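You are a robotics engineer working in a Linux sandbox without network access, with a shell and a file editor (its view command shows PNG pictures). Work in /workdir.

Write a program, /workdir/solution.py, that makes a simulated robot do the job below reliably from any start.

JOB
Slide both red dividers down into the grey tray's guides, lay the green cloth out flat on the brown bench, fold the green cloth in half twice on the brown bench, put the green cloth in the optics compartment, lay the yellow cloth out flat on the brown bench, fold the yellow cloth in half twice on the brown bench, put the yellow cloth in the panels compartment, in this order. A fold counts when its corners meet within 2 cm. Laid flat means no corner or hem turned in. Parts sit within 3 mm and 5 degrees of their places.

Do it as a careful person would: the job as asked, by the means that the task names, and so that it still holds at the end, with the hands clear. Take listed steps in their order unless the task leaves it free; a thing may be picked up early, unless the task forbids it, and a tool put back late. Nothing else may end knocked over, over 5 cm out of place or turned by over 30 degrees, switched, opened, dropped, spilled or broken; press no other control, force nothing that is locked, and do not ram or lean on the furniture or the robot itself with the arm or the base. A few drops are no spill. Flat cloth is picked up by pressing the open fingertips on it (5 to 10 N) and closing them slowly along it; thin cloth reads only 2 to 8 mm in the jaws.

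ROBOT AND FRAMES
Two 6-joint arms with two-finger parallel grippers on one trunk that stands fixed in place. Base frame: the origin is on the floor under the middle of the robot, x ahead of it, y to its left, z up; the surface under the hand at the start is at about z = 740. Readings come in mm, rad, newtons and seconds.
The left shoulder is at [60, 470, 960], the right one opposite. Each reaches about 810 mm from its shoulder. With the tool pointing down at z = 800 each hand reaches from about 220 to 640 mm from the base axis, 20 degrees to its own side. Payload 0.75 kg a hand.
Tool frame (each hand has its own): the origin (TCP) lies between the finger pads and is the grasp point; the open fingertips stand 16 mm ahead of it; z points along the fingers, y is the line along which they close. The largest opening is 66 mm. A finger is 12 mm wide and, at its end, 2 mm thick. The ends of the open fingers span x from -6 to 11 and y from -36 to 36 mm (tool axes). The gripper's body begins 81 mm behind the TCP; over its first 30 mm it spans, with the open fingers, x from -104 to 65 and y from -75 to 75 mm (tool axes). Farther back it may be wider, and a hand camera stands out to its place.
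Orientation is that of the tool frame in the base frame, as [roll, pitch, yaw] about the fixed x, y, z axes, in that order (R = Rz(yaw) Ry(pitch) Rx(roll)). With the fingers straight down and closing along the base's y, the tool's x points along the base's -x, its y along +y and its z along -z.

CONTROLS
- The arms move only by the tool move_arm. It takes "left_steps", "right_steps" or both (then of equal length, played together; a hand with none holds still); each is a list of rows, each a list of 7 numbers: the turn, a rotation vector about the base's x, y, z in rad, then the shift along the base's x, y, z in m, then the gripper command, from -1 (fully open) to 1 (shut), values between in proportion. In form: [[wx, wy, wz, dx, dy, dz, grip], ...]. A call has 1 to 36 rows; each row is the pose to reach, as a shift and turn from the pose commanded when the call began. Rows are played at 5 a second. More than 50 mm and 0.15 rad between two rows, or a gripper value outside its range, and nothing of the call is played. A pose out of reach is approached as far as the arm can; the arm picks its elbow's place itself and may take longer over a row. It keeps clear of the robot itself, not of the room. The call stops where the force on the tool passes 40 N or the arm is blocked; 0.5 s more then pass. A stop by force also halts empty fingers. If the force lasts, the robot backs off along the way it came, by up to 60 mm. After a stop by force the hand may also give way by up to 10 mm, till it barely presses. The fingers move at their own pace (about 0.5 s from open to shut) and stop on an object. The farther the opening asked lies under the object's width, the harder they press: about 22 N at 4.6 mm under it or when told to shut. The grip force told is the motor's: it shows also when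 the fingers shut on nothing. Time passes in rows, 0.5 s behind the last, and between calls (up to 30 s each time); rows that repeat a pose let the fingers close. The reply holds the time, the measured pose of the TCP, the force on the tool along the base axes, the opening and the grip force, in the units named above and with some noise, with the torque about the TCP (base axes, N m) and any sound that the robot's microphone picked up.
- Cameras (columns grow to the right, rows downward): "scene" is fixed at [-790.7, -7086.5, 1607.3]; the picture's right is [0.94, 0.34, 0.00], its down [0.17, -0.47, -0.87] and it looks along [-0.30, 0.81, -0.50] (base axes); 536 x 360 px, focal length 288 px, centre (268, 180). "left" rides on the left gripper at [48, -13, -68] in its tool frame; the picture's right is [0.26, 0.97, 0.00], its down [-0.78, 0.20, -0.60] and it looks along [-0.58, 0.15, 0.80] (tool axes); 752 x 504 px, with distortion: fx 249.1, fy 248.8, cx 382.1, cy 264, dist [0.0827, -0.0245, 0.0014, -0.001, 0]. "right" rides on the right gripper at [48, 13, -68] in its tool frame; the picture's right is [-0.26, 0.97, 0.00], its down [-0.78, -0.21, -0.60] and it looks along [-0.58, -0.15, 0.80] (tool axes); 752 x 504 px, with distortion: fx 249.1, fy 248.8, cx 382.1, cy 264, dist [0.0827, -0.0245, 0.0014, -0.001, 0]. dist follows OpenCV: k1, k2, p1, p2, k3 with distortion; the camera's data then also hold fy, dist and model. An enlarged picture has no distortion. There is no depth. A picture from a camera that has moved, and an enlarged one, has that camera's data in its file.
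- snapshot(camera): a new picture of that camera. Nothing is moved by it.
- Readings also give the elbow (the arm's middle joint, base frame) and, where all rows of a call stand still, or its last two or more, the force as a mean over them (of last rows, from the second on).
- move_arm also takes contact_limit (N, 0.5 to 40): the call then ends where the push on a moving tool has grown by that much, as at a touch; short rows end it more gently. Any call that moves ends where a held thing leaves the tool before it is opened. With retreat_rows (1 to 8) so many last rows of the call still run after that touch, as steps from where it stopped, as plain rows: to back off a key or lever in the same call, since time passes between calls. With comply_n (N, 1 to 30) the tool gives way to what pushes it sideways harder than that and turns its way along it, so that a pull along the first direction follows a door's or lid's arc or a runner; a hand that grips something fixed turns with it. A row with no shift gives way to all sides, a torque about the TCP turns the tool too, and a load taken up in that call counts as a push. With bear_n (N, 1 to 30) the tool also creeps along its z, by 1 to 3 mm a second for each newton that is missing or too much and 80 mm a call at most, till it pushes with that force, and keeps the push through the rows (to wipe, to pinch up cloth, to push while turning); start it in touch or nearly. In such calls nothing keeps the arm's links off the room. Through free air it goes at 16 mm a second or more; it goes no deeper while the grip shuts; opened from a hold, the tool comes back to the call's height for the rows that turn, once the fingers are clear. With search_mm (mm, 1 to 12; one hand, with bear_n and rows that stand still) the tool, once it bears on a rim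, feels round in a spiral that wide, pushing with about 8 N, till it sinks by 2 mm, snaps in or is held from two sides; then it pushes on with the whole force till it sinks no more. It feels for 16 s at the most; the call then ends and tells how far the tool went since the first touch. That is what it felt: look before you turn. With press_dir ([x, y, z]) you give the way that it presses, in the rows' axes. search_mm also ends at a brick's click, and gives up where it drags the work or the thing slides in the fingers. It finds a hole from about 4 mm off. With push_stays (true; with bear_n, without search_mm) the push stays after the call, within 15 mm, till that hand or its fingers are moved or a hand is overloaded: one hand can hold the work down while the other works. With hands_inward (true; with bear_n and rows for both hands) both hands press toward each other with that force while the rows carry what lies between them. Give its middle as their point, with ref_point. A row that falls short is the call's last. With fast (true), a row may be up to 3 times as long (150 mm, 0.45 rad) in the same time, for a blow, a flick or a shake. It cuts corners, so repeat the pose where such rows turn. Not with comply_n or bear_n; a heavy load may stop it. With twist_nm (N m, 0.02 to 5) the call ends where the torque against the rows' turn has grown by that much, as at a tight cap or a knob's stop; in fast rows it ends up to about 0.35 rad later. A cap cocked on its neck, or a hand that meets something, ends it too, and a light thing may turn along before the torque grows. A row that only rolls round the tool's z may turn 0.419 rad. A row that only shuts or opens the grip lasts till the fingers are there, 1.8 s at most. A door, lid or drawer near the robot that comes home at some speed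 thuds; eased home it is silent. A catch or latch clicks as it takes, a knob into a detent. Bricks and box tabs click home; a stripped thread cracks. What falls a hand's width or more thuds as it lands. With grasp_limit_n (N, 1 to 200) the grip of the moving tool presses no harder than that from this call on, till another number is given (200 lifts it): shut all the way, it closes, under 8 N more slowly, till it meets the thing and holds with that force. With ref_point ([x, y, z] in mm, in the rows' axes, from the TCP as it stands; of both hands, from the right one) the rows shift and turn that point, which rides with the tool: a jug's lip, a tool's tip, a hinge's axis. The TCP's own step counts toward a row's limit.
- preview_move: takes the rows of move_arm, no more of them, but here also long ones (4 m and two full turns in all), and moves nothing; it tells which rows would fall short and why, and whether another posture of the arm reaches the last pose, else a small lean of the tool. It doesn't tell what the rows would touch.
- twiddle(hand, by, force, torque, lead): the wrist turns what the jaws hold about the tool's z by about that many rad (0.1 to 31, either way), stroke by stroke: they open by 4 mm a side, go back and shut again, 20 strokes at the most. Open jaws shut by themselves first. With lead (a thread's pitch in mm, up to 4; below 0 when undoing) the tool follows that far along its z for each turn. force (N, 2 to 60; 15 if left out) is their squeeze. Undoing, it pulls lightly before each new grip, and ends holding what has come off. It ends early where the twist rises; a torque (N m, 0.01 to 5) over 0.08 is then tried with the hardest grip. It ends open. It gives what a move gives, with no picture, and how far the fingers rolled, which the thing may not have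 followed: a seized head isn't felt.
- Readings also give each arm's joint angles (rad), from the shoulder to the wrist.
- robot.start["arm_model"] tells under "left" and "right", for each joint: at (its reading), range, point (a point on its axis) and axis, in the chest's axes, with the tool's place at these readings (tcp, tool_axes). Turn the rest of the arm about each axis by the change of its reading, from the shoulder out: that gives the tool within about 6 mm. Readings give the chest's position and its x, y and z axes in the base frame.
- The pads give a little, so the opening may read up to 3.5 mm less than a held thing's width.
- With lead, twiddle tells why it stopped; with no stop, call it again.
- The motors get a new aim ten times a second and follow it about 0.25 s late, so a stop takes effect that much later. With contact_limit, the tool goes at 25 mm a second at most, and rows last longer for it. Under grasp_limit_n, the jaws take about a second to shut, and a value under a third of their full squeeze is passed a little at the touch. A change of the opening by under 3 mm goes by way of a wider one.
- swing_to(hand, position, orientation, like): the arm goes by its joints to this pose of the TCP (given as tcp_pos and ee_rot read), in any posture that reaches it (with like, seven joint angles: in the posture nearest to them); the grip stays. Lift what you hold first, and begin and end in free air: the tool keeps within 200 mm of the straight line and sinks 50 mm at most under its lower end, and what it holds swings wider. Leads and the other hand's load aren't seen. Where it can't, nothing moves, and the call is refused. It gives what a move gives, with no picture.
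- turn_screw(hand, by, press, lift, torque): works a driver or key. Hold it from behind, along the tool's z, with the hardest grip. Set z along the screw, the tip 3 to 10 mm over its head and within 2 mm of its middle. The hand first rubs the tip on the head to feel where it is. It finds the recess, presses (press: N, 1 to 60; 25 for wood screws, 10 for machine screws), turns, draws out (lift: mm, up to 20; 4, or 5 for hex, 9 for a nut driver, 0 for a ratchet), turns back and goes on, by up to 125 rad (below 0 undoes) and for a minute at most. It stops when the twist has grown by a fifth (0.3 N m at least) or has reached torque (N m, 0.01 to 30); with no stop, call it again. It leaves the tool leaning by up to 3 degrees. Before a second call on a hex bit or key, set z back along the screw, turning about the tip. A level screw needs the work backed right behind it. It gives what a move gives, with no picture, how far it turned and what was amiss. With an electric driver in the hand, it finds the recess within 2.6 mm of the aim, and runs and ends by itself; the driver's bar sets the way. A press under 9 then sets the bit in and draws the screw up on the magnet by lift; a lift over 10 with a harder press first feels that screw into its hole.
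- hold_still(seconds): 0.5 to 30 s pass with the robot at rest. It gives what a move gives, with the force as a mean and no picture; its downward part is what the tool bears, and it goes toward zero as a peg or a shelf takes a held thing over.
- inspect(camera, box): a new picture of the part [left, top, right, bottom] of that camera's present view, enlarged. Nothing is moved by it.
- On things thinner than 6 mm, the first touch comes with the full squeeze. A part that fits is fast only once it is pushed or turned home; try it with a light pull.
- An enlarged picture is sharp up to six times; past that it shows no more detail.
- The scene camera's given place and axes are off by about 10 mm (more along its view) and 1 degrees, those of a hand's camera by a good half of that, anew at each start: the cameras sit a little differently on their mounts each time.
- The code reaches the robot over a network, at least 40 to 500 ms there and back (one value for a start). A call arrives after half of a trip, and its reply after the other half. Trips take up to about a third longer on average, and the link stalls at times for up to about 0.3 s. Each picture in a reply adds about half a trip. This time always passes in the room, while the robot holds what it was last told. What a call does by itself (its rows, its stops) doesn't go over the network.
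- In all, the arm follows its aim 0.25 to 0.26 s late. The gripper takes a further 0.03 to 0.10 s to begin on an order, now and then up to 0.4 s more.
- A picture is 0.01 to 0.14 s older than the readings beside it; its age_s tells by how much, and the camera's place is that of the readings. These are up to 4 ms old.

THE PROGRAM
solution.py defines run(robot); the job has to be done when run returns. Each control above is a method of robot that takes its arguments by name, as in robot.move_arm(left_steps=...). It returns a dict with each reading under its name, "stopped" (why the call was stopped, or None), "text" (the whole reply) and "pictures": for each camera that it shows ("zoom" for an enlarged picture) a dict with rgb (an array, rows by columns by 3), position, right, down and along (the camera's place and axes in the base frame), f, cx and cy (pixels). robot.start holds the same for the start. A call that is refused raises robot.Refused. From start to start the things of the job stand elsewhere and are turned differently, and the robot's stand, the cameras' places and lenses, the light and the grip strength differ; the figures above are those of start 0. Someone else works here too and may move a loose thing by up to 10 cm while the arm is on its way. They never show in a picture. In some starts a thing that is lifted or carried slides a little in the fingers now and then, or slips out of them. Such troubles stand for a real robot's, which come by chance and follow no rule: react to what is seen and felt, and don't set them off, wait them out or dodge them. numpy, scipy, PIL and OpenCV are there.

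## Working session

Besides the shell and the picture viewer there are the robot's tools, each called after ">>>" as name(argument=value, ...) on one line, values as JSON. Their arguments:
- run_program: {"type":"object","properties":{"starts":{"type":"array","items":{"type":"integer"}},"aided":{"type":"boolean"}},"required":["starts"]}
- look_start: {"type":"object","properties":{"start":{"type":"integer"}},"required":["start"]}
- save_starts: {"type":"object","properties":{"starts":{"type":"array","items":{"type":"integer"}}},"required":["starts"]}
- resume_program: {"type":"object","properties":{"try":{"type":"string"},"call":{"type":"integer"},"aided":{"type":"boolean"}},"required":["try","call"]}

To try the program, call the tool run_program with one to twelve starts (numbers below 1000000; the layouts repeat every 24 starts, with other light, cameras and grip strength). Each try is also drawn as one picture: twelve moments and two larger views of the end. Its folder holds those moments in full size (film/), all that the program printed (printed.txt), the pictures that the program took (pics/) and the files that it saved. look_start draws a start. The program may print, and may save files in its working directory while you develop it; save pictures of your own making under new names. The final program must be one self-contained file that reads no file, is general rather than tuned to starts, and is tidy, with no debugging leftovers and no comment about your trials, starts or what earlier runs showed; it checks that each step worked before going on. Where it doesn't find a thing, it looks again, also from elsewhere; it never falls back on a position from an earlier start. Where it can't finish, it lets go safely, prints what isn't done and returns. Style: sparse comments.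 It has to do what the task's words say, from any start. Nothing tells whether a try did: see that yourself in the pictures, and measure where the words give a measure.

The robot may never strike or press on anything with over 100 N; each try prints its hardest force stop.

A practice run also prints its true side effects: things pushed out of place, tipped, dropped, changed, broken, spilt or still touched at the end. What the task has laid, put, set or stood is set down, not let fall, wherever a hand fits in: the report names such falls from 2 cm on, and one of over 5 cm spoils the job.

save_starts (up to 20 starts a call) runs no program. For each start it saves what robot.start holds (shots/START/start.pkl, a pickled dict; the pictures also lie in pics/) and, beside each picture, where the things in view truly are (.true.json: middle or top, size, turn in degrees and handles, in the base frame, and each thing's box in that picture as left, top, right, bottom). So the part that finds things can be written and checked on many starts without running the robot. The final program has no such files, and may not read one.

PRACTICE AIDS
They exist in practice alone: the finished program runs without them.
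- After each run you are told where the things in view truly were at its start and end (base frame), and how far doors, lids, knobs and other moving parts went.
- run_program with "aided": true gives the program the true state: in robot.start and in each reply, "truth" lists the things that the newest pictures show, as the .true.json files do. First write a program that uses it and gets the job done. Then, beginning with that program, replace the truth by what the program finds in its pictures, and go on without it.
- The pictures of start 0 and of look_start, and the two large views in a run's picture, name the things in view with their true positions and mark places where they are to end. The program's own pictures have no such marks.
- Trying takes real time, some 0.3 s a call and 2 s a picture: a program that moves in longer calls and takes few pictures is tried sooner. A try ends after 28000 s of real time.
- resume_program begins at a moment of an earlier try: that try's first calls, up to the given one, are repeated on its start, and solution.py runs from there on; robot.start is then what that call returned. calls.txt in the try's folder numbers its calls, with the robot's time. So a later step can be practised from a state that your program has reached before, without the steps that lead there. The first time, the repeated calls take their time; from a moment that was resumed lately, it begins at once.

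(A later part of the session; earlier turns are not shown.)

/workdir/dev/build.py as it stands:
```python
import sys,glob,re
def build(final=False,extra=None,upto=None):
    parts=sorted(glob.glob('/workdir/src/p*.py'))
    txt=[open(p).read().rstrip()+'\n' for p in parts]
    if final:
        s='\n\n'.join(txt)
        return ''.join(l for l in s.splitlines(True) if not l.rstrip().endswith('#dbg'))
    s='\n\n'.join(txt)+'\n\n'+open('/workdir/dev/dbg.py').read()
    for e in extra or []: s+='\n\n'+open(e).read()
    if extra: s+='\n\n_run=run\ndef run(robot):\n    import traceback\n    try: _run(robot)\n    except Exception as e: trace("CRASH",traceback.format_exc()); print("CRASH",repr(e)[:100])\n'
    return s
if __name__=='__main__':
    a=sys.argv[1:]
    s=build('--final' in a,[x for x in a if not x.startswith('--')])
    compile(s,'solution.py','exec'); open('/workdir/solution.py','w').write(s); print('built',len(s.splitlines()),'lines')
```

```bash
cd /workdir; cat src/p9*.py src/pa*.py 
```

```text
class Spreader:
    """Finds one cloth and brings it to lie flat in front of the robot."""

    def __init__(self, cell, colour, views):
        self.cell, self.colour, self.hands = cell, colour, Hands(cell)
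        self.edge = cell.scene.bench.corners()[:, 0].min()
        self.random = np.random.default_rng(0)
        # Where the hands last let go, and how likely it was a corner that they held.
        self.marks = []
        self.best, self.stale, self.missed, self.strokes = 0.0, 0, 0, 0
        self.locate(views)

    def locate(self, views):
        scene = self.cell.scene
        self.where = Sheet(views, self.colour, scene.tray, scene.bench.centre, reach=(400, 650), cell=4, height=10).centre

    def beside_tray(self, width):
        """The y nearest to the robot's middle at which something this wide lies clear of the tray."""
        return max(self.cell.scene.tray.corners()[:, 1].max() + 25 + width / 2, 0)

    @property
    def place(self):
        """The middle of the flat cloth."""
        return vec(max(self.edge + 13, 280) + CLOTH_SIDE / 2, self.beside_tray(CLOTH_SIDE))

    def look(self, reach=230):
        """The cloth as both cameras see it from above."""
        cell = self.cell
        for attempt in range(4):
            cell.go({arm: (*cell.viewpoint(arm, raised(self.where)), MAX_OPENING) for arm in cell.arms}, rest=1)
            views = [cell.snap(arm, ring(self.where, reach) if reach < 400 else None) for arm in cell.arms]
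            try:
                sheet = Sheet(views, self.colour, cell.scene.tray, self.where)
            except Failure:
                self.locate(cell.look_round())
            else:
                inside = norm(sheet.outline - self.where).max() < reach + 10
                self.where = sheet.centre
                if inside or sheet.sure.mean() > 0.97 or attempt > 1:
                    trace_sheet(self, sheet)  #dbg
                    return sheet
            reach = 400
        raise Failure(f"the {self.colour} cloth isn't in sight")

    def rated_tips(self, sheet):
        """The tips. What hung lowest is a corner, and now lies farthest from where the hands let go."""
        first = []
        if self.marks:
            offsets, span = sheet.outline - self.marks[0][0], self.marks[-1][0] - self.marks[0][0]
            first = [np.argmax(np.abs(offsets @ across(span)) if span.any() else norm(offsets))]
        tips = sheet.tips(*first)
        for xy, trust in self.marks:
            tip = min(tips, key=lambda tip: norm(tip.xy - xy))
            if norm(tip.xy - xy) < 75:
                tip.trust, tip.held = max(0.8 * trust, 0.2) * np.interp(tip.angle, [1.8, 2.4], [1, 0.5]), True
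        if first and not tips[0].held:
            tips[0].trust = np.interp(tips[0].angle, [1.9, 2.5], [1, 0.5])
        return tips[:7]

    def choose_pair(self, sheet, least, doubt):
        """Grips at the two tips that are most likely the ends of one hem, or None."""
        options, doubled = [], sheet.cover < 0.58
        for a, b in permutations(self.rated_tips(sheet), 2):
            length, stray = norm(b.xy - a.xy), sheet.waviness(a, b)
            # A square corner of a doubled cloth may be two corners.
            grips = [(top_grip if doubled and tip.angle > 1.25 and not tip.held else tip_grip)(tip) for tip in (a, b)]
            worth = a.trust * b.trust * np.interp(length, [140, 200, 245, 280, 310], [0.3, 0.7, 1, 1, 0.6])
            flaws = stray / 30 + abs(length - CLOTH_SIDE) / 40 + np.maximum(vec(a.angle, b.angle) - 1.75, 0).sum()
            if a.held and b.held and doubled:
                worth *= 0.3
            elif flaws < 2 and doubled:
                worth += (2 - flaws) * max(a.trust, b.trust) / 2
            elif flaws < 2 and min(a.angle, b.angle) > 1.0:
                options.append((worth + 2 - flaws, hem_grips(sheet, a.index, b.index)))
            options.append((worth, grips))
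        options = [(worth * np.exp(doubt * self.random.normal()), grips) for worth, grips in options
                   if worth > least and norm(grips[0].xy - grips[1].xy) > 135]
        for worth, grips in sorted(options, key=lambda option: -option[0])[:10]:
            choices = [dict(zip(self.cell.arms, order)) for order in (grips, grips[::-1])
                       if unit(order[0].xy - order[1].xy)[1] > -0.35]
            plans = [(plan[0], choice) for choice in choices for plan in [self.hands.plan(choice)] if plan]
            trace("pair" if plans else "no way", worth, [(g.xy.round().tolist(), g.opening, round(float(g.trust), 2)) for g in grips])  #dbg
            if plans:
                return min(plans, key=lambda plan: plan[0])[1]
        return None

    def lay(self, grips, sheet):
        """Lifts the cloth with both hands and lays it down, in the direction that doesn't turn a held hem over."""
        cell, hands = self.cell, self.hands
        left, right = (grips[arm] for arm in cell.arms)
        by_hem = left.scoops
        outward = vec(-1 if by_hem and left.jaw @ across(left.xy - right.xy) > 0 else 1, 0)
        hands.take(grips, sheet if by_hem else None)
        trace_cloth(self, "took")  #dbg
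        self.marks = []
        yaws = hands.lift_pair(raised((LIFTED_X, self.place[1]), 300))
        hands.check_hold(grips)
        if by_hem:
            yaws = {arm: -arm.side * np.pi / 2 for arm in yaws}
        hands.stretch(CLOTH_SIDE - 2 * CORNER_INSET if by_hem else 1.35 * CLOTH_SIDE)
        hands.check_hold(grips)
        y = self.beside_tray(norm(cell.left.tip - cell.right.tip) + (2 * CORNER_INSET if by_hem else 70))
        x = self.place[0] + outward[0] * (CLOTH_SIDE / 2 - HEM_DEPTH + 2) if by_hem else self.edge + 300
        if outward[0] > 0:
            hands.drape(y, self.edge, x, yaws)
        else:
            hands.fling(y, x, yaws)
        trace_cloth(self, f"laid {outward[0]}")  #dbg
        self.marks = [(arm.tip[:2], grips[arm].trust) for arm in cell.arms]
        self.where = vec(x, y) - 105 * outward
        hands.release(cell.arms, outward, 12)

    def lift_by_tip(self, sheet, arm, missed=0):
        """Takes a tip with one hand, or a heap by its middle, and lifts the cloth clear of the bench."""
        tray = self.cell.scene.tray
        tips = sorted(self.rated_tips(sheet), key=lambda tip: -tip.trust * norm(tip.xy - sheet.centre) * self.random.uniform(1, 1.3))
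        grips = [(top_grip if missed % 2 or tip.angle > 1.3 else tip_grip)(tip) for tip in tips]
        spots = [sheet.centre] + [(sheet.centre + tip.xy) / 2 for tip in tips]
        if tray.clearance(sheet.centre) < 30:
            spots = sorted(sheet.points[::7], key=lambda xy: norm(compartments(tray) - xy).min())[:1] + spots
        heap = [Grip(xy, across(direction(arm.bearing(xy))), 60, 0.3) for xy in spots]
        for grip in heap + grips if missed > 1 or tray.clearance(sheet.centre) < 0 else grips + heap:
            in_tray = tray.clearance(grip.xy) < 0
            if (not in_tray or norm(compartments(tray) - grip.xy).min() < 40) and self.hands.plan({arm: grip}):
                break
        else:
            raise Failure(f"the {self.colour} cloth is out of reach")
        self.hands.take({arm: grip}, floor=in_tray * (TRAY_FLOOR - BENCH_Z))
        self.marks = []
        inward = arm.shoulder[:2] + direction(arm.bearing(arm.tip)) * np.clip(norm((arm.tip - arm.shoulder)[:2]), 330, 560)
        inward[0] = max(inward[0], self.edge + 90)
        self.cell.move({arm: [self.hands.held_pose(arm, raised(arm.tip, 170), *yaw_and_lean(arm.pose[1])),
                              self.hands.held_pose(arm, raised(inward, 365), arm.bearing(arm.tip))]}, step=30)
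        self.hands.check_hold([arm])
        return grip.trust

    def draw_out(self, arm, trust=0.3):
        """Lays the cloth that hangs from this hand out in a line that both hands reach."""
        cell, hands, way = self.cell, self.hands, vec(0, arm.side)
        start = vec(self.place[0] - 5, self.beside_tray(200) - 85 if arm is cell.left else self.beside_tray(400) + 130)
        top = raised(start, 365)
        cell.move({arm: [hands.held_pose(arm, raised(arm.tip, 365), arm.bearing(arm.tip)), hands.held_pose(arm, top, arm.bearing(top))],
                   cell.other(arm): [(*cell.viewpoint(cell.other(arm), raised(start, 110), height=300, back=350), MAX_OPENING)]},
                  step=30, rest=3)
        hands.check_hold([arm])
        length = np.clip(hang_length(cell.snap(cell.other(arm)), self.colour, arm.tip), 170, 360)
        trace("hang", length, true_cloth(self.colour) and I(arm.tip[2] - true_cloth(self.colour)[0][:, 2]))  #dbg
        path = [(0, min(length + 15, 365)), (25, length - 20), (0.6 * length, 0.42 * length), (length, 30), (length + 25, 8)]
        cell.move({arm: [hands.held_pose(arm, raised(start + way * far, height), arm.bearing(start), -0.4 * way * far / length)
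                         for far, height in path]}, step=22, rest=1)
        self.marks = [(arm.tip[:2], trust)]
        self.where = start + way * (length / 2 + 25)
        hands.release([arm], way)

    def make_room(self, other_cloth):
        """Moves this cloth out of the way of the work on the other one."""
        cell, arm = self.cell, self.cell.left
        zones = [Box(raised((self.place[0] + 100, self.beside_tray(400))), np.eye(3), [265, 195, 1]),
                 Box(raised(self.place + [-20, 140]), np.eye(3), [90, 200, 1])]
        for attempt in range(5):
            sheet = self.look()
            if min(zone.clearance(sheet.outline).min() for zone in zones) > 10 - 15 * attempt:
                return
            grid = Plan(cell.scene.bench.centre, (350, 600), 15).xy.reshape(-1, 2)
            grid = grid[np.abs(norm(grid - arm.shoulder[:2]) - 490) < 130]
            room = np.min([zone.clearance(grid) for zone in zones]
                          + [norm(grid - other_cloth) - 90, -cell.scene.bench.clearance(grid)], 0)
            goal = grid[np.argmax(np.minimum(room, 150) - 0.05 * norm(grid - self.place))]
            trace("park", goal, room.max())  #dbg
            try:
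                self.lift_by_tip(sheet, arm, attempt)
                cell.move({arm: [self.hands.held_pose(arm, raised(goal, height), arm.bearing(goal))
                                 for height in (365, 365, 365, 200, 20)]}, step=22, rest=1)
                self.where = goal
            except Failure as failure:
                trace_failure(failure)  #dbg
            self.put_down()

    def lies_square(self, sheet):
        return sheet.cover > 0.94 and np.abs(sheet.measures()[1] - CLOTH_SIDE).max() < 13.5 \
            and norm(sheet.centre - self.place) < 28

    def lies_flat(self, sheet):
        return self.lies_square(sheet) and sheet.measures()[2].max() < 9

    def smooth_corners(self, sheet):
        """Strokes out the corners that are turned in."""
        cell, (corners, _, gaps) = self.cell, sheet.measures()
        for pair in ((0, 3), (1, 2)):
            grips, reach = {}, min(2.2 * gaps[list(pair)].max() + 14, 62)
            for arm, i in zip(cell.arms, pair):
                if gaps[i] >= 8:
                    outward = unit(corners[i] - sheet.centre)
                    grips[arm] = Grip(corners[i] - reach * outward, outward, reach, 2.5, (1.0, 0.0))
            plan = grips and self.hands.plan(grips)
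            if plan:
                cell.go({arm: cell.rest_pose(arm) for arm in cell.arms}
                        | {arm: (tip + 45 * UP, R, 0) for arm, (tip, R) in plan[1].items()}, height=90)
                self.hands.smooth(plan[1], {arm: grip.jaw for arm, grip in grips.items()}, reach + 4)
                trace_cloth(self, "smoothed")  #dbg

    def spread(self, sheet):
        """One step toward lying flat."""
        cell = self.cell
        if not self.strokes and not self.missed and self.lies_square(sheet):
            self.strokes = 1
            return self.smooth_corners(sheet)
        self.strokes = 0
        self.best, self.stale = (sheet.cover, 0) if sheet.cover > self.best + 0.03 else (self.best, self.stale + 1)
        astray = cell.scene.bench.clearance(sheet.outline).max() > 15 or cell.scene.tray.clearance(sheet.centre) < 30
        grips = None
        if sheet.cover > 0.33 or self.marks:
            least = 0.12 if self.stale < 4 or sheet.cover > 0.7 else 0.9
            grips = self.choose_pair(sheet, least, 0.07 * self.stale + 0.3 * self.missed)
        if grips:
            return self.lay(grips, sheet)
        arm = cell.left if sheet.centre[1] > -60 else cell.right
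        self.draw_out(arm, self.lift_by_tip(sheet, arm, self.missed + astray))
        self.best = 0.0

    def put_down(self):
        """Lowers whatever the hands hold to the bench, and lets go."""
        cell, hands = self.cell, self.hands
        holding = [arm for arm in cell.arms if hands.holds(arm)]
        with suppress(Failure):
            if len(holding) == 1 and holding[0].tip[2] > BENCH_Z + 150:
                return self.draw_out(holding[0])
        if holding:
            middle = np.mean([arm.tip for arm in holding], 0)
            shift = vec(max(self.edge + 0.6 * (middle[2] - BENCH_Z) - middle[0], 0), 0, 0)
            self.where = (middle + shift)[:2]
            with suppress(Failure):
                cell.move({arm: [hands.held_pose(arm, tip, *yaw_and_lean(arm.pose[1])) for tip in
                                 (arm.tip + shift, raised(arm.tip + shift, 14 + 40 * (cell.scene.tray.clearance(arm.tip) < 25)))]
                           for arm in holding}, step=22)
        cell.let_go()
MOST_STEPS, MOST_MISSES = 60, 8
END_STEPS, PACK_STEPS = (4.0, 4.0), (2.0, 1.0)


def is_folded(sheet, folds):
    """Whether the silhouette is that of the cloth with its edges meeting, folded once or twice."""
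    if abs(sheet.cover * 2 ** folds - 1) > 0.16:
        return False
    corners, sides, gaps = sheet.measures()
    excess = sides - CLOTH_SIDE / np.tile([2, folds], 2)
    trace("folded?", folds, excess.round(), gaps.round(), overshoot(sheet.outline, corners))  #dbg
    return excess.max() < 14 and excess.min() > -16 and gaps.max() < 13 and overshoot(sheet.outline, corners) < 11


class ClothWork(Spreader):
    """Spreads, folds and stows one cloth."""

    def run(self, compartment):
        """Goes on by what each look shows; a fold that fails is begun again from the flat cloth."""
        folds = 0
        for _ in range(MOST_STEPS):
            try:
                sheet = self.look((230, 190, 130)[folds])
                hopeful = self.missed < 2
                if hopeful and folds == 2 and is_folded(sheet, 2):
                    trace("RES F2", spread_of(self.colour))  #dbg
                    if self.stow(sheet, compartment):
                        return
                    folds = 0
                elif hopeful and folds and is_folded(sheet, 1):
                    trace("RES F1", spread_of(self.colour))  #dbg
                    folds = 2
                    self.second_fold(sheet)
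                elif hopeful and self.lies_flat(sheet):
                    trace("RES flat", spread_of(self.colour))  #dbg
                    folds, self.marks, self.best = 1, [], 0.0
                    self.first_fold(sheet)
                else:
                    if folds: trace("RES undone", folds, spread_of(self.colour))  #dbg
                    folds = 0
                    self.spread(sheet)
                self.missed = 0
            except Failure as failure:
                trace_failure(failure)  #dbg
                self.missed += 1
                self.put_down()
                if self.missed >= MOST_MISSES:
                    raise
        raise Failure(f"the {self.colour} cloth doesn't stay folded")

    def turn_over(self, goals, way, lean, floor, corrected):
        """Carries the held edge in an arc, like a page, till the hands are at their goals; lets go there.

        Past the top of the arc, the function corrected tells how the layer below has moved.
        """
        cell, hands, half = self.cell, self.hands, norm(way) / 2
        starts, outward = {arm: yaw_and_lean(arm.pose[1]) for arm in goals}, unit(way)

        def arc(arm, steps):
            yaw, leaning = starts[arm]
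            mirrored = yaw - 2 * wrap(yaw - heading(across(way)), np.pi)
            aside = np.clip(leaning @ across(outward), -0.3, 0.3) * across(outward)
            return [hands.held_pose(arm, raised(goals[arm] - (1 - share) * way, max(height * half, floor)), yaw + share * (mirrored - yaw),
                                    leaning + share * (aside - leaning) - lean * outward * np.interp(share, [0.6, 0.95], [0, 1]), wanted=0.3)
                    for share, height in steps]

        cell.move({arm: arc(arm, [(0.14, 0.4), (0.3, 0.58), (0.5, 0.8), (0.62, 0.68)]) for arm in goals}, step=14, rest=1)
        hands.check_hold(goals)
        goals = corrected()
        paths = {arm: arc(arm, [(0.72, 0.56), (0.875, 0.33), (1, 0)]) for arm in goals}
        cell.move(paths, step=14, rest=1)
        hands.check_hold(goals)
        cell.settle({arm: path[-1] for arm, path in paths.items()}, within=2, tries=1)
        trace_cloth(self, "turned")  #dbg
        hands.release(goals, outward)
        trace_cloth(self, "released")  #dbg
        hands.smooth_here({arm: goal - 6 * outward for arm, goal in goals.items()}, outward)

    def first_fold(self, sheet):
        """Lays the far hem on the near one."""
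        far_left, near_left, near_right, far_right = quadrangle(sheet.outline)
        along = unit(near_left - near_right)
        left, right = self.cell.arms
        ends = (norm(sheet.outline - corner).argmin() for corner in (far_right, far_left))
        self.hands.take(dict(zip((right, left), hem_grips(sheet, *ends))), sheet)
        trace_cloth(self, "took")  #dbg
        corners = {left: near_left, right: near_right}
        goals = {arm: corner - arm.side * CORNER_INSET * along - HEM_OVERHANG * across(along) for arm, corner in corners.items()}

        def corrected():
            fits = {arm: sheet.motion_seen([self.cell.snap(arm)], corner, 60, [8, 8, 0.05]) for arm, corner in corners.items()}
            return {arm: moved(goals[arm]) if misfit < 3 else goals[arm] for arm, (moved, misfit) in fits.items()}

        self.turn_over(goals, across(along) * (CLOTH_SIDE - 2 * HEM_OVERHANG), 0.6, 10, corrected)
        self.where = (near_left + near_right) / 2 - across(along) * CLOTH_SIDE / 4

    def second_fold(self, sheet):
        """Draws the doubled cloth within the right hand's reach and lays its right end on the left one."""
        cell, (watcher, arm) = self.cell, self.cell.arms
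        far_left, near_left, near_right, far_right = quadrangle(sheet.outline)
        end, other_end = (near_right + far_right) / 2, (near_left + far_left) / 2
        outward = unit(end - other_end)
        self.hands.take({arm: scoop(end, outward, END_DEPTH, steps=END_STEPS)}, sheet)
        trace_cloth(self, "took")  #dbg
        goal = other_end + END_OVERHANG * outward
        draw = next(d for d in range(0, 250, 10) if norm(goal + d * outward - arm.shoulder[:2]) < 575
                    or cell.scene.tray.clearance((end + other_end) / 2 + d * outward) < 50) * outward
        cell.move({arm: [(raised(arm.tip, 46), arm.pose[1]), (raised(arm.tip[:2] + draw, 46), arm.pose[1])],
                   watcher: [cell.viewpoint(watcher, raised(other_end + draw), height=300, back=200)]}, step=12, rest=1)
        trace_cloth(self, f"drawn {draw}")  #dbg

        def measured(shift):
            view = cell.snap(watcher, ring(other_end + shift, 120))
            moved, misfit = sheet.motion_seen([view], other_end, 100, [10, 10, 0.1], shift)
            if misfit > 4:
                raise Failure("the lower half has moved")
            self.where = moved(other_end + outward * CLOTH_SIDE / 4)
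            return moved

        moved = measured(draw)
        self.turn_over({arm: moved(goal)}, moved(goal) - moved(end - 20 * outward), 0.0, 13,
                       lambda: {arm: measured(moved(other_end) - other_end)(goal)})

    def stow(self, sheet, compartment):
        """Takes the folded cloth by its last crease and draws it over the tray's rim into the compartment."""
        cell, hands, arm = self.cell, self.hands, self.cell.right
        cell.look_into_tray()
        goal = compartments(cell.scene.tray)[compartment]
        far_left, near_left, near_right, far_right = quadrangle(sheet.outline)
        outward, way = unit(far_right + near_right - far_left - near_left), -cell.scene.tray.R[:2, 1] * np.sign(cell.scene.tray.R[1, 1])
        hands.take({arm: scoop((far_right + near_right) / 2, outward, PACK_DEPTH, vec(1, 0), steps=PACK_STEPS)}, sheet)
        trace_cloth(self, "took")  #dbg
        start, (yaw, lean) = arm.tip[:2], yaw_and_lean(arm.pose[1])
        length, turned = CLOTH_SIDE / 2 - PACK_OVERHANG, yaw + wrap(heading(way) - heading(outward))
        rim, end = goal - way * TRAY_HALF[1], goal + way * (CLOTH_SIDE / 4 - PACK_OVERHANG)
        path = [(start, 0.5 * length, yaw, lean), (start - outward * 0.15 * length, length, yaw, lean),
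                (start - outward * 0.2 * length, length + 25, yaw, lean), (rim - way * 35, length + 25, turned, 0 * way)]
        cell.move({arm: [hands.held_pose(arm, raised(xy, height), *turn) for xy, height, *turn in path]}, step=16, rest=2)
        trace_cloth(self, "hanging")  #dbg
        hands.check_hold([arm])
        path = [(rim - way * 35, length + 14), (rim, length + 8), (rim + way * 45, 85), (rim + way * 90, 48), (end - way * 8, 24), (end, 17)]
        cell.move({arm: [hands.held_pose(arm, raised(xy, height), turned) for xy, height in path]}, step=10, rest=1)
        trace_cloth(self, "laid")  #dbg
        hands.release([arm], way, 0)
        self.where = goal
        return self.lies_stowed(goal)

    def lies_stowed(self, goal):
        cell = self.cell
        sheet = Sheet([cell.look_at_compartment(goal)], self.colour, cell.scene.tray, goal, reach=200, cell=1, height=7)
        trace_sheet(self, sheet)  #dbg
        trace("RES stow", spread_of(self.colour), I(sheet.centre - goal))  #dbg
        inside = np.abs((sheet.outline - goal) @ cell.scene.tray.R[:2, :2]) < COMPARTMENT_HALF + 3
        return is_folded(sheet, 2) and inside.all()
```

```bash
cd /workdir; cat src/pb*.py dev/dbg.py src/p4*.py; cat dev/sum.sh
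```

```text
CLOTHS = (("green", "OPTICS"), ("yellow", "PANELS"))


def lettering(ink):
    """A line of print, cut out and brought to a standard size and contrast."""
    left, top, width, height = cv2.boundingRect((ink > 0.5 * ink.max()).astype(np.uint8))
    line = cv2.resize(ink[top:top + height, left:left + width].astype(np.float32), (96, 20), interpolation=cv2.INTER_AREA)
    line = cv2.GaussianBlur(line, (0, 0), 1.2)
    return (line - line.mean()) / (line.std() + 1e-6)


def label_likeness(view, tray, middle, words):
    """How much the label on a compartment's floor looks like each of the words."""
    offsets = Plan((0, 0), COMPARTMENT_HALF[::-1] - 12, 0.5).xy[..., ::-1] @ tray.R[:2, :2].T
    pixels = view.project(raised(middle + offsets, TRAY_FLOOR - BENCH_Z)).astype(np.float32)
    floor = cv2.remap(view.rgb.mean(2).astype(np.float32), pixels[..., 0], pixels[..., 1], cv2.INTER_LINEAR)
    paper = cv2.morphologyEx(floor, cv2.MORPH_CLOSE, disc(8))
    labels = blobs(shrunk(paper > (np.median(paper) + np.percentile(paper, 98)) / 2, 3), 3000)
    if not labels:
        return np.zeros(len(words))
    seen = lettering((paper - floor) * labels[0])
    printed = [lettering(cv2.putText(np.zeros((100, 400), np.uint8), word, (10, 70), cv2.FONT_HERSHEY_SIMPLEX, 2, 255, 8))
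               for word in words]
    return vec(*(max((seen * line).mean(), (seen[::-1, ::-1] * line).mean()) for line in printed))


def read_labels(cell, words):
    """The index of each word's compartment."""
    for _ in range(3):
        near, far = (label_likeness(cell.look_at_compartment(middle), cell.scene.tray, middle, words)
                     for middle in compartments(cell.scene.tray))
        lead = near[0] + far[1] - near[1] - far[0]
        trace("labels", near, far)  #dbg
        if abs(lead) > 0.15:
            return (0, 1) if lead > 0 else (1, 0)
        cell.look_into_tray()
    raise Failure("the compartments' labels can't be read")


def run(robot):
    cell = Cell(robot)
    left_to_do = ["both dividers into their guides"] + [f"the {colour} cloth into {word}" for colour, word in CLOTHS]
    try:
        views = cell.survey()
        trace_start(robot, cell)  #dbg
        DividerWork(cell, views).run()
        left_to_do.pop(0)
        places = read_labels(cell, [word for _, word in CLOTHS])
        cell.let_go()
        first, second = (ClothWork(cell, colour, views) for colour, _ in CLOTHS)
        second.make_room(first.where)
        for work, place in zip((first, second), places):
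            work.run(place)
            left_to_do.pop(0)
    except (Failure, robot.Refused) as failure:
        trace_failure(failure)  #dbg
        print(f"Not done: {', '.join(left_to_do)} ({failure}).")
    with suppress(Failure, robot.Refused):
        cell.let_go()
import pickle as _pk, time as _tm, os as _os
np.set_printoptions(precision=2, suppress=True, linewidth=200)
_LOG = {"t": 0.0, "n": 0, "t0": _tm.time(), "pics": 0, "out": None, "truth": None}
def trace(*a):
    if _LOG["out"] is None: _LOG["out"] = open(_os.environ.get("TRACE", "out.txt"), "a")
    print(f"[{_LOG['t']:.0f}s c{_LOG['n']} r{_tm.time()-_LOG['t0']:.0f}]", *[round(float(x), 2) if isinstance(x, (float, np.floating)) else x for x in a], file=_LOG["out"], flush=True)
def _rec(*a):
    with open("rec.pkl", "ab") as f: _pk.dump(a, f)
def trace_call(steps, options):
    _rec("call", steps, options)
def trace_reply(m, reply):
    _LOG["t"] = reply["time_s"]; _LOG["n"] += 1
    _rec("reply", {k: v for k, v in reply.items() if k != "pictures"})
    if reply["stopped"]: trace("STOP", reply["stopped"][:110])
    for line in reply["text"].splitlines():
        if "sound" in line or "heard" in line or "short" in line or "reach" in line: trace("TEXT", line[:200])
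def trace_view(view, reply, tag):
    _LOG["n"] += 1; _LOG["pics"] += 1; _LOG["truth"] = reply.get("truth")
    view.id = _LOG["n"]
    _rec("view", _LOG["n"], tag, view.arm.name, dict(K=view.K, dist=view.dist, told=view.told, p=view.p, R=view.R, q=view.arm.q, width=view.width, mount=view.arm.mount), reply.get("truth"))
def truth(name):
    return [t for t in _LOG["truth"] or [] if t["name"] == name]
def trace_image(name, im):
    cv2.imwrite(f"d_{_LOG['n']:04d}_{name}.png", im)
def trace_box(view, *boxes):
    im = view.rgb[..., ::-1].copy()
    for box, col in zip(boxes[::-1], [(0, 255, 0), (255, 200, 0)]):
        c = box.corners()
        for i, j in box.outline(view.p):
            px = view.project(np.linspace(c[i], c[j], 20)); cv2.polylines(im, [np.rint(px * 16).astype(np.int32)], False, col, 1, cv2.LINE_AA, 4)
    cv2.imwrite(f"d_{_LOG['n']:04d}_box.jpg", im)
def true_cloth(colour):
    t = truth(colour + ' cloth')
    return (np.array(t[0]['own_corners']) + _LOG.get('off', 0), t[0]['lies_open'], t[0]['top_z']) if t else None
def trace_truth(tag, colour):
    t = true_cloth(colour)
    trace(tag, *([(t[0] - [0, 0, 740]).round().astype(int).tolist(), t[1], t[2] - 740] if t else ['no truth']))
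def trace_cloth(work, tag):
    if not _LOG.get('aided'): return
    c = work.cell
    arms = [a for a in c.arms if a.opening == 0] or c.arms
    c.snap(arms[0])
    trace_truth(tag + ' ' + ' '.join(f"{a.name[0]}{(a.tip - [0, 0, 740]).round().astype(int).tolist()}w{a.width}" for a in arms), work.colour)
def trace_sheet(work, sh):
    ims = []
    for v in sh.views:
        px = v.project(raised(sh.plan.xy, 2)).astype(np.float32)
        ims.append(cv2.remap(v.rgb[..., ::-1], px[..., 0], px[..., 1], cv2.INTER_LINEAR))
    im = np.max(ims, 0).copy()
    cv2.polylines(im, [np.rint(sh.plan.cells(sh.outline)).astype(np.int32)], True, (255, 255, 255), 1)
    for t in sh.tips()[:7]: cv2.circle(im, tuple(int(x) for x in sh.plan.cells(t.xy)), int(2 + 8 * t.trust), (0, 0, 255), 1)
    t = true_cloth(work.colour)
    if t:
        for p in t[0]: cv2.drawMarker(im, tuple(int(x) for x in sh.plan.cells(p)), (255, 0, 0), cv2.MARKER_CROSS, 7, 1)
    cx, cy = np.clip(sh.plan.cells(sh.centre).astype(int), 150, im.shape[0] - 150)
    cv2.imwrite(f"d_{_LOG['n']:04d}_sheet.jpg", np.rot90(im[cy - 150:cy + 150, cx - 150:cx + 150][::-1], 1))
    try:
        q = quadrangle(sh.outline)
        trace(f"look {work.colour} area {sh.cover:.3f} sure {sh.sure.mean():.2f} sides", sh.measures()[1].round(), 'gaps', norm(sh.outline[:, None] - q).min(0).round(1), q.round().astype(int).tolist())
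    except Exception as e: trace('look', sh.cover, repr(e))
    trace_truth('   truth', work.colour)
def trace_start(robot, c):
    b = [t for t in robot.start.get('truth', []) if t['name'] == 'brown bench']
    _LOG['aided'] = 'truth' in robot.start
    if b: _LOG['off'] = np.r_[c.scene.bench.centre[:2] - b[0]['top'][:2], 0]
    _pk.dump(({a.name: (a.errors, a.mount, a.told_mount) for a in c.arms}, [(b.centre, b.R, b.half) for b in (c.scene.bench, c.scene.tray)], _LOG.get('off')), open('state.pkl', 'wb'))
class _Proxy:
    def __init__(s, robot, start): s.r, s.start = robot, start
    def __getattr__(s, k): return getattr(s.r, k)
def resumed(robot, base):
    st = int(base.split('start')[-1])
    c = Cell(_Proxy(robot, _pk.load(open(f'/workdir/shots/{st}/start.pkl', 'rb'))))
    arms, boxes, _LOG['off'] = _pk.load(open(f'/workdir/runs/{base}/state.pkl', 'rb'))
    _LOG['aided'] = True
    for a in c.arms:
        a.errors, a.mount, a.told_mount = arms[a.name]; a.read(robot.start); a.aimed = a.fine_q
        a.opening = 0 if a.width < 14 else a.width
    c.scene = Scene.__new__(Scene); c.scene.bench, c.scene.tray = [Box(*b) for b in boxes]
    _pk.dump((arms, boxes, _LOG['off']), open('state.pkl', 'wb'))
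    return c
def next_job():
    L = open('/workdir/dev/queue.txt').read().splitlines()
    open('/workdir/dev/queue.txt', 'w').write('\n'.join(L[1:]))
    return L[0]
def result(*a):
    print(_os.path.basename(_os.getcwd()), *a, file=open('/workdir/dev/results.txt', 'a'), flush=True)

def I(a): return np.rint(a).astype(int).tolist()
def spread_of(colour):
    t = true_cloth(colour)
    if t is None: return 'no truth'
    p = t[0]; d = norm(p[:, None] - p)
    return f"max {d.max():.0f} pairs {np.sort(d[np.triu_indices(4, 1)])[:2].round()} open {t[1]} top {t[2] - 740}"

def trace_failure(f):
    import traceback
    trace("FAIL", f, '<', ' '.join(f"{x.name}" for x in traceback.extract_tb(f.__traceback__)[1:]))
def lay_variant(work, way, far, near): return way

def trace_miss(h, grips):
    for a in grips:
        if not h.holds(a): trace_image('miss', h.cell.snap(a).rgb[..., ::-1])
def work_on(c, colour, where):
    w = ClothWork.__new__(ClothWork)
    w.cell, w.colour, w.hands, w.edge, w.where, w.marks = c, colour, Hands(c), c.scene.bench.corners()[:, 0].min(), vec(*where), []
    w.random = np.random.default_rng(0); w.best, w.stale, w.missed, w.strokes = 0.0, 0, 0, 0
    return w
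def watch(c, arm, target, height=260, back=330):
    pose=c.viewpoint(arm, raised(target, 20), height=height, back=back); old=c.rest_pose
    c.rest_pose=lambda a: pose if a is arm else old(a)
    def shot(tag, where=target, r=110):
        pts=np.vstack([raised(np.array(where)[:2]+r*direction(np.arange(8)*np.pi/4),z) for z in (0,50)])
        trace_image('w'+tag, c.snap(arm, pts).rgb[..., ::-1])
    return shot

def trace_watch(work, tag, r=130):
    if not _LOG.get('watch'): return
    c = work.cell; arm = c.left if c.left.opening else c.right; p = c.other(arm).tip
    pose = c.viewpoint(arm, p - 50 * UP, height=260, back=330)
    c.go({arm: pose}, rest=1)
    trace_image('w' + tag, c.snap(arm, np.vstack([raised(p[:2] + r * direction(np.arange(8) * np.pi / 4), z) for z in (0, p[2] - 740)])).rgb[..., ::-1])
TRAVEL_HEIGHT = 110.0
OVERVIEWS = (0, 4, 7, 8)


def survey_pose(arm, x, y, z, yaw, lean):
    tip = vec(x, y * arm.side, z)
    bearing = arm.bearing(tip)
    return tip, tool_rotation(bearing + arm.side * yaw, lean * direction(bearing))


def compartments(tray):
    """The middles of the two large compartments, the nearer one first."""
    return tray.centre[:2] + np.outer([-1, 1], tray.R[:2, 0]) * np.sign(tray.R[0, 0]) * COMPARTMENT_OFFSET


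class Cell(Motion):
    """The robot at its bench: looking, and getting about safely."""

    def __init__(self, robot):
        super().__init__(robot)
        self.scene = None

    def snap(self, arm, around=None):
        """A picture of the arm's camera; given points, only the part that holds them, enlarged."""
        box = None
        if around is not None:
            blank = View(self.robot.start["pictures"][arm.name], arm)
            blank.told = arm.read_p + arm.read_R @ arm.told_mount[0], arm.read_R @ arm.told_mount[1]
            blank.place()
            pixels, size = blank.project(around), np.array(blank.rgb.shape[1::-1])
            zoom = np.clip((size / np.ptp(pixels, axis=0)).min(), 1, 5)
            corner = np.clip((pixels.min(0) + pixels.max(0) - size / zoom) / 2, 0, size - size / zoom)
            box = [int(c) for c in np.r_[corner, corner + size / zoom]] if zoom > 1.3 else None
        reply = self.robot.inspect(camera=arm.name, box=box) if box else self.robot.snapshot(camera=arm.name)
        if not box:
            arm.follow(reply["pictures"][arm.name])
        view = View(reply["pictures"]["zoom" if box else arm.name], arm)
        trace_view(view, reply, "zoom" if box else "snap")  #dbg
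        return view

    def survey(self):
        """Looks round from several postures and fits the scene and the arms' errors."""
        views = []
        for shift in (0.0, 0.3):
            for x, y, z, yaw, lean in SURVEY_POSES:
                self.move({arm: [survey_pose(arm, x, y, z, yaw - shift, lean)] for arm in self.arms}, rest=1)
                views += [self.snap(arm) for arm in self.arms]
            try:
                self.scene = Scene(self.arms, views)
            except Failure as failure:
                print(failure)
                continue
            if self.scene.misfit < 0.0015 and self.scene.support > 0.6:
                views = [view for i, view in enumerate(views[-2 * len(SURVEY_POSES):]) if i // 2 in OVERVIEWS]
                for view in views:
                    view.place()
                return views
        raise Failure("the bench and the tray couldn't be measured")

    def rest_pose(self, arm):
        tip = vec(330, 330 * arm.side, BENCH_Z + 240)
        return tip, tool_rotation(arm.bearing(tip))

    def park(self, arm):
        if norm(arm.tip - self.rest_pose(arm)[0]) > 30:
            self.go({arm: self.rest_pose(arm)})

    def route(self, arm, tip, R, *opening, height=TRAVEL_HEIGHT):
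        """Waypoints that rise to a safe height, cross, and come down to the pose."""
        here, now = arm.pose
        path, level = [], BENCH_Z + height
        if norm(tip[:2] - here[:2]) > 40 or norm(rotvec(R @ now.T)) > 0.5:
            if here[2] < level - 10:
                path.append((raised(here, height), now))
            if tip[2] < level - 10:
                path.append((raised(tip, height), R, *opening))
        return path + [(tip, R, *opening)]

    def travel(self, goals, height, **options):
        """Moves the hands together, or one after the other where their ways cross."""
        routes = {arm: self.route(arm, *goal, height=height) for arm, goal in goals.items()}
        plans = [routes] + [routes | {late: [late.pose] * len(routes[early]) + routes[late]}
                            for early, late in permutations(routes, 2)]
        for plan in plans[:-1]:
            with suppress(Failure):
                return self.move(plan, **options)
        return self.move(plans[-1], **options)

    def go(self, goals, height=TRAVEL_HEIGHT, **options):
        if not self.travel(goals, height, **options):
            trace("go stopped")  #dbg
            self.move({arm: [(arm.tip + [25 * (stand_gap(*arm.pose) < 20), 0, 30], arm.pose[1])] for arm in goals})
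            if not self.travel(goals, height + 30, **options):
                raise Failure("an arm is blocked on its way")

    def viewpoint(self, arm, target, height=430.0, back=230.0):
        """A pose with the camera this high and about this far back, the target clear of the fingers."""
        sight = unit(vec(-0.27, 0.11 * arm.side, 0.96))
        for extra in range(0, 500, 20):
            way = direction(arm.bearing(target))
            eye = raised(target[:2] - way * (back + extra), height)
            pitch = np.arctan2(back + extra, eye[2] - target[2]) - np.arctan2(-sight[0], sight[2])
            R = tool_rotation(heading(way), pitch * way) @ rot(vec(np.arcsin(sight[1]), 0, 0))
            tip = eye + R @ (TIP - arm.mount[0])
            if arm.ease(tip, R) > 0.3:
                return tip, R
            if norm(eye[:2] - arm.shoulder[:2]) < 330:
                break
        return self.rest_pose(arm)

    def let_go(self):
        """Opens both hands where they are and draws them up and back."""
        for arm in self.arms:
            if arm.opening < 25:
                self.set_opening({arm: 28}, rows=2)
        self.go({arm: (*self.rest_pose(arm), MAX_OPENING) for arm in self.arms})

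    def look_round(self):
        """Pictures of the whole working part of the bench."""
        views = []
        for x, y, z, yaw, lean in (SURVEY_POSES[i] for i in OVERVIEWS):
            self.go({arm: survey_pose(arm, x, y, z, yaw, lean) + (MAX_OPENING,) for arm in self.arms}, rest=1)
            views += [self.snap(arm) for arm in self.arms]
        self.scene.track_tray(views, self.scene.sketch_tray(views))
        return views

    def look_into_tray(self):
        """Two pictures from over the tray's middle, facing either way across it."""
        arm, views = self.right, []
        for _ in range(3):
            for way in sorted((1, -1), key=lambda way: way * (arm.pose[1][:, 0] @ self.scene.tray.R[:, 1])):
                facing = way * self.scene.tray.R[:2, 1]
                tip = raised(self.scene.tray.centre[:2] - 50 * facing - 13 * across(facing), 150)
                R = arm.reaching(tip, heading(facing), lean=-0.15 * facing)
                if R is None:
                    raise Failure("the tray is out of reach")
                self.go({arm: (tip, R, MAX_OPENING)}, rest=1)
                views.append(self.snap(arm))
            if self.scene.track_tray(views[-2:]) < 15:
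                break
        return views[-2:]

    def look_at_compartment(self, middle):
        arm = self.right
        self.go({arm: (*self.viewpoint(arm, raised(middle), height=300, back=60), MAX_OPENING)}, rest=1)
        return self.snap(arm, ring(middle, 130))
#!/bin/bash
cd /workdir; for r in runs/$1_*; do echo "== $r $(grep -c 'look green' $r/out.txt) $(grep -c 'look yellow' $r/out.txt) $(tail -n 1 $r/out.txt | cut -d']' -f1)"; grep -E "${2:-RES|FAIL|CRASH|Error|Failure}" $r/out.txt | sed -e 's/np.float64(\([^)]*\))/\1/g' -e 's/ r[0-9]*\]/]/' -e 's/, /,/g' | cut -c1-${3:-150}; done
```

```bash
cd /workdir; cat > dev/x32.py <<'E'
MOST_STEPS = 20
E
python dev/build.py dev/x32.py
```

```text
built 2368 lines
```

>>> run_program(starts=[0,1,2,3,9,12], aided=true)

```text
start 0: the program ran to its end; ended at 764 s after 442 calls; force stops 0; side effects: none; picture: runs/064_start0/film.png
truly, at the start (base frame, mm): divider middle [439.0, 32.0, 762.0], turned -54.0 degrees; divider middle [332.0, -16.0, 762.0], turned 86.0 degrees; green cloth middle [424.0, 390.0, 760.0], its own corners [[414.0, 370.0, 741.0], [377.0, 331.0, 744.0], [416.0, 279.0, 756.0], [491.0, 452.0, 741.0]], 30% lying open; brown bench top [635.0, 50.0, 740.0], turned -90.0 degrees; yellow cloth middle [626.0, 289.0, 758.0], its own corners [[574.0, 374.0, 743.0], [599.0, 297.0, 741.0], [616.0, 204.0, 741.0], [611.0, 346.0, 760.0]], 22% lying open; panels compartment top [639.0, -260.0, 744.0], turned -90.0 degrees; cloth tray middle [527.0, -260.0, 757.0], turned -90.0 degrees
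truly, at the end (base frame, mm): divider middle [506.0, -260.0, 766.0], turned -90.0 degrees; divider middle [549.0, -261.0, 766.0], turned 90.0 degrees; green cloth middle [429.0, 14.0, 742.0], its own corners [[542.0, 154.0, 747.0], [290.0, 124.0, 741.0], [313.0, -126.0, 754.0], [547.0, -84.0, 741.0]], 95% lying open; brown bench top [635.0, 50.0, 740.0], turned -90.0 degrees; optics compartment top [416.0, -260.0, 744.0], turned -90.0 degrees; yellow cloth middle [692.0, 422.0, 755.0], its own corners [[625.0, 430.0, 747.0], [687.0, 407.0, 740.0], [635.0, 434.0, 741.0], [707.0, 395.0, 741.0]], 22% lying open; panels compartment top [640.0, -260.0, 744.0], turned -90.0 degrees; cloth tray middle [528.0, -260.0, 757.0], turned -90.0 degrees
Not done: the green cloth into OPTICS, the yellow cloth into PANELS (the green cloth doesn't stay folded).

start 1: the program ran to its end; ended at 961 s after 494 calls; force stops 0; side effects: none; picture: runs/064_start1/film.png
truly, at the start (base frame, mm): divider middle [394.0, -157.0, 762.0], turned 166.0 degrees; divider middle [550.0, -75.0, 762.0], turned -170.0 degrees; green cloth middle [341.0, 162.0, 758.0], its own corners [[331.0, 151.0, 740.0], [301.0, 97.0, 749.0], [329.0, 117.0, 776.0], [384.0, 235.0, 741.0]], 27% lying open; brown bench top [585.0, -100.0, 740.0], turned -90.0 degrees; optics compartment top [365.0, -410.0, 744.0], turned -90.0 degrees; yellow cloth middle [532.0, 215.0, 762.0], its own corners [[502.0, 321.0, 741.0], [490.0, 219.0, 741.0], [473.0, 172.0, 741.0], [595.0, 140.0, 743.0]], 23% lying open; panels compartment top [589.0, -410.0, 744.0], turned -90.0 degrees
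truly, at the end (base frame, mm): divider middle [498.0, -409.0, 766.0], turned 90.0 degrees; divider middle [456.0, -410.0, 766.0], turned 90.0 degrees; green cloth middle [548.0, 13.0, 749.0], its own corners [[461.0, -90.0, 741.0], [563.0, -12.0, 770.0], [594.0, 147.0, 742.0], [522.0, 144.0, 746.0]], 41% lying open; brown bench top [585.0, -100.0, 740.0], turned -90.0 degrees; optics compartment top [364.0, -410.0, 744.0], turned -90.0 degrees; yellow cloth middle [661.0, 345.0, 756.0], its own corners [[600.0, 316.0, 757.0], [620.0, 411.0, 742.0], [673.0, 307.0, 741.0], [642.0, 373.0, 740.0]], 18% lying open; cloth tray middle [476.0, -410.0, 757.0], turned -90.0 degrees
Not done: the green cloth into OPTICS, the yellow cloth into PANELS (the green cloth doesn't stay folded).

start 2: the program ran to its end; ended at 753 s after 351 calls; force stops 0; side effects: none; picture: runs/064_start2/film.png
truly, at the start (base frame, mm): divider middle [332.0, 27.0, 762.0], turned -128.0 degrees; divider middle [565.0, 40.0, 762.0], turned 172.0 degrees; green cloth middle [329.0, 439.0, 757.0], its own corners [[324.0, 431.0, 740.0], [302.0, 369.0, 769.0], [338.0, 326.0, 742.0], [394.0, 522.0, 742.0]], 29% lying open; brown bench top [585.0, 100.0, 740.0], turned -90.0 degrees; optics compartment top [365.0, -210.0, 744.0], turned -90.0 degrees; yellow cloth middle [524.0, 314.0, 759.0], its own corners [[449.0, 371.0, 745.0], [516.0, 328.0, 740.0], [550.0, 214.0, 741.0], [478.0, 325.0, 759.0]], 24% lying open; panels compartment top [589.0, -210.0, 744.0], turned -90.0 degrees
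truly, at the end (base frame, mm): divider middle [497.0, -216.0, 766.0], turned -89.0 degrees; divider middle [455.0, -215.0, 766.0], turned 91.0 degrees; green cloth middle [435.0, -91.0, 767.0], its own corners [[468.0, -83.0, 742.0], [430.0, -138.0, 819.0], [489.0, -62.0, 741.0], [382.0, -101.0, 741.0]], 19% lying open; brown bench top [585.0, 100.0, 740.0], turned -90.0 degrees; optics compartment top [363.0, -217.0, 744.0], turned -89.0 degrees; yellow cloth middle [589.0, 456.0, 756.0], its own corners [[568.0, 472.0, 799.0], [551.0, 500.0, 741.0], [612.0, 473.0, 741.0], [602.0, 442.0, 741.0]], 21% lying open; panels compartment top [587.0, -214.0, 744.0], turned -89.0 degrees; cloth tray middle [475.0, -215.0, 757.0], turned -89.0 degrees
Not done: the green cloth into OPTICS, the yellow cloth into PANELS (the cloth is out of the right hand's reach).

start 3: the program ran to its end; ended at 1199 s after 676 calls; force stops 0; side effects: none; picture: runs/064_start3/film.png
truly, at the start (base frame, mm): divider middle [328.0, -45.0, 762.0], turned 97.0 degrees; divider middle [509.0, -60.0, 762.0], turned -122.0 degrees; green cloth middle [331.0, 352.0, 758.0], its own corners [[328.0, 333.0, 740.0], [302.0, 270.0, 762.0], [346.0, 247.0, 746.0], [390.0, 421.0, 741.0]], 29% lying open; brown bench top [585.0, 0.0, 740.0], turned -90.0 degrees; optics compartment top [365.0, -310.0, 744.0], turned -90.0 degrees; yellow cloth middle [601.0, 262.0, 758.0], its own corners [[512.0, 333.0, 741.0], [565.0, 268.0, 741.0], [595.0, 176.0, 741.0], [687.0, 203.0, 745.0]], 23% lying open; panels compartment top [589.0, -310.0, 744.0], turned -90.0 degrees; cloth tray middle [477.0, -310.0, 757.0], turned -90.0 degrees
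truly, at the end (base frame, mm): divider middle [497.0, -310.0, 766.0], turned 90.0 degrees; divider middle [455.0, -311.0, 766.0], turned -90.0 degrees; green cloth middle [357.0, -305.0, 748.0], its own corners [[294.0, -241.0, 747.0], [300.0, -246.0, 755.0], [291.0, -247.0, 747.0], [302.0, -240.0, 748.0]], 26% lying open; brown bench top [585.0, 0.0, 740.0], turned -90.0 degrees; optics compartment top [364.0, -310.0, 744.0], turned -90.0 degrees; yellow cloth middle [588.0, -295.0, 752.0], its own corners [[553.0, -228.0, 745.0], [520.0, -284.0, 754.0], [580.0, -220.0, 782.0], [568.0, -220.0, 776.0]], 26% lying open; panels compartment top [588.0, -310.0, 744.0], turned -90.0 degrees; cloth tray middle [476.0, -310.0, 757.0], turned -90.0 degrees
Not done: the yellow cloth into PANELS (the yellow cloth doesn't stay folded).

start 9: the program ran to its end; ended at 1096 s after 494 calls; force stops 1, the hardest at 40 N; side effects: none; picture: runs/064_start9/film.png
truly, at the start (base frame, mm): divider middle [384.0, -64.0, 762.0], turned 53.0 degrees; divider middle [601.0, -64.0, 762.0], turned 173.0 degrees; green cloth middle [398.0, 294.0, 758.0], its own corners [[382.0, 288.0, 740.0], [333.0, 218.0, 749.0], [372.0, 262.0, 766.0], [457.0, 340.0, 741.0]], 29% lying open; brown bench top [635.0, -50.0, 740.0], turned -90.0 degrees; optics compartment top [415.0, -360.0, 744.0], turned -90.0 degrees; yellow cloth middle [590.0, 246.0, 762.0], its own corners [[560.0, 348.0, 741.0], [558.0, 278.0, 741.0], [522.0, 173.0, 741.0], [632.0, 224.0, 775.0]], 21% lying open; panels compartment top [639.0, -360.0, 744.0], turned -90.0 degrees
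truly, at the end (base frame, mm): divider middle [548.0, -360.0, 766.0], turned 90.0 degrees; divider middle [507.0, -359.0, 766.0], turned 90.0 degrees; green cloth middle [585.0, -29.0, 754.0], its own corners [[550.0, -139.0, 741.0], [561.0, -129.0, 743.0], [584.0, 108.0, 750.0], [525.0, 27.0, 741.0]], 27% lying open; brown bench top [635.0, -50.0, 740.0], turned -90.0 degrees; optics compartment top [416.0, -359.0, 744.0], turned -90.0 degrees; yellow cloth middle [692.0, 313.0, 756.0], its own corners [[612.0, 354.0, 742.0], [665.0, 367.0, 741.0], [676.0, 282.0, 741.0], [634.0, 303.0, 742.0]], 21% lying open; panels compartment top [640.0, -360.0, 744.0], turned -90.0 degrees; cloth tray middle [528.0, -360.0, 757.0], turned -90.0 degrees
Not done: the green cloth into OPTICS, the yellow cloth into PANELS (the green cloth doesn't stay folded).

start 12: the program ran to its end; ended at 963 s after 503 calls; force stops 0; side effects: none; picture: runs/064_start12/film.png
truly, at the start (base frame, mm): divider middle [387.0, 73.0, 762.0], turned -81.0 degrees; divider middle [535.0, -1.0, 762.0], turned -42.0 degrees; green cloth middle [315.0, 253.0, 753.0], its own corners [[338.0, 246.0, 741.0], [279.0, 180.0, 754.0], [306.0, 153.0, 745.0], [390.0, 354.0, 743.0]], 33% lying open; optics compartment top [365.0, -310.0, 744.0], turned -90.0 degrees; yellow cloth middle [563.0, 255.0, 760.0], its own corners [[509.0, 357.0, 741.0], [535.0, 262.0, 740.0], [546.0, 169.0, 741.0], [670.0, 231.0, 742.0]], 26% lying open; panels compartment top [589.0, -310.0, 744.0], turned -90.0 degrees; cloth tray middle [477.0, -310.0, 757.0], turned -90.0 degrees
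truly, at the end (base frame, mm): divider middle [499.0, -309.0, 766.0], turned -90.0 degrees; divider middle [457.0, -310.0, 766.0], turned -90.0 degrees; green cloth middle [335.0, -11.0, 743.0], its own corners [[305.0, 122.0, 742.0], [294.0, 128.0, 741.0], [241.0, -121.0, 745.0], [266.0, -123.0, 748.0]], 51% lying open; brown bench top [585.0, 0.0, 740.0], turned -90.0 degrees; optics compartment top [365.0, -310.0, 744.0], turned -90.0 degrees; yellow cloth middle [673.0, 362.0, 753.0], its own corners [[601.0, 372.0, 742.0], [598.0, 330.0, 752.0], [687.0, 365.0, 741.0], [729.0, 279.0, 742.0]], 25% lying open; panels compartment top [589.0, -310.0, 744.0], turned -90.0 degrees; cloth tray middle [477.0, -310.0, 757.0], turned -90.0 degrees
Not done: the green cloth into OPTICS, the yellow cloth into PANELS (the green cloth doesn't stay folded).
```

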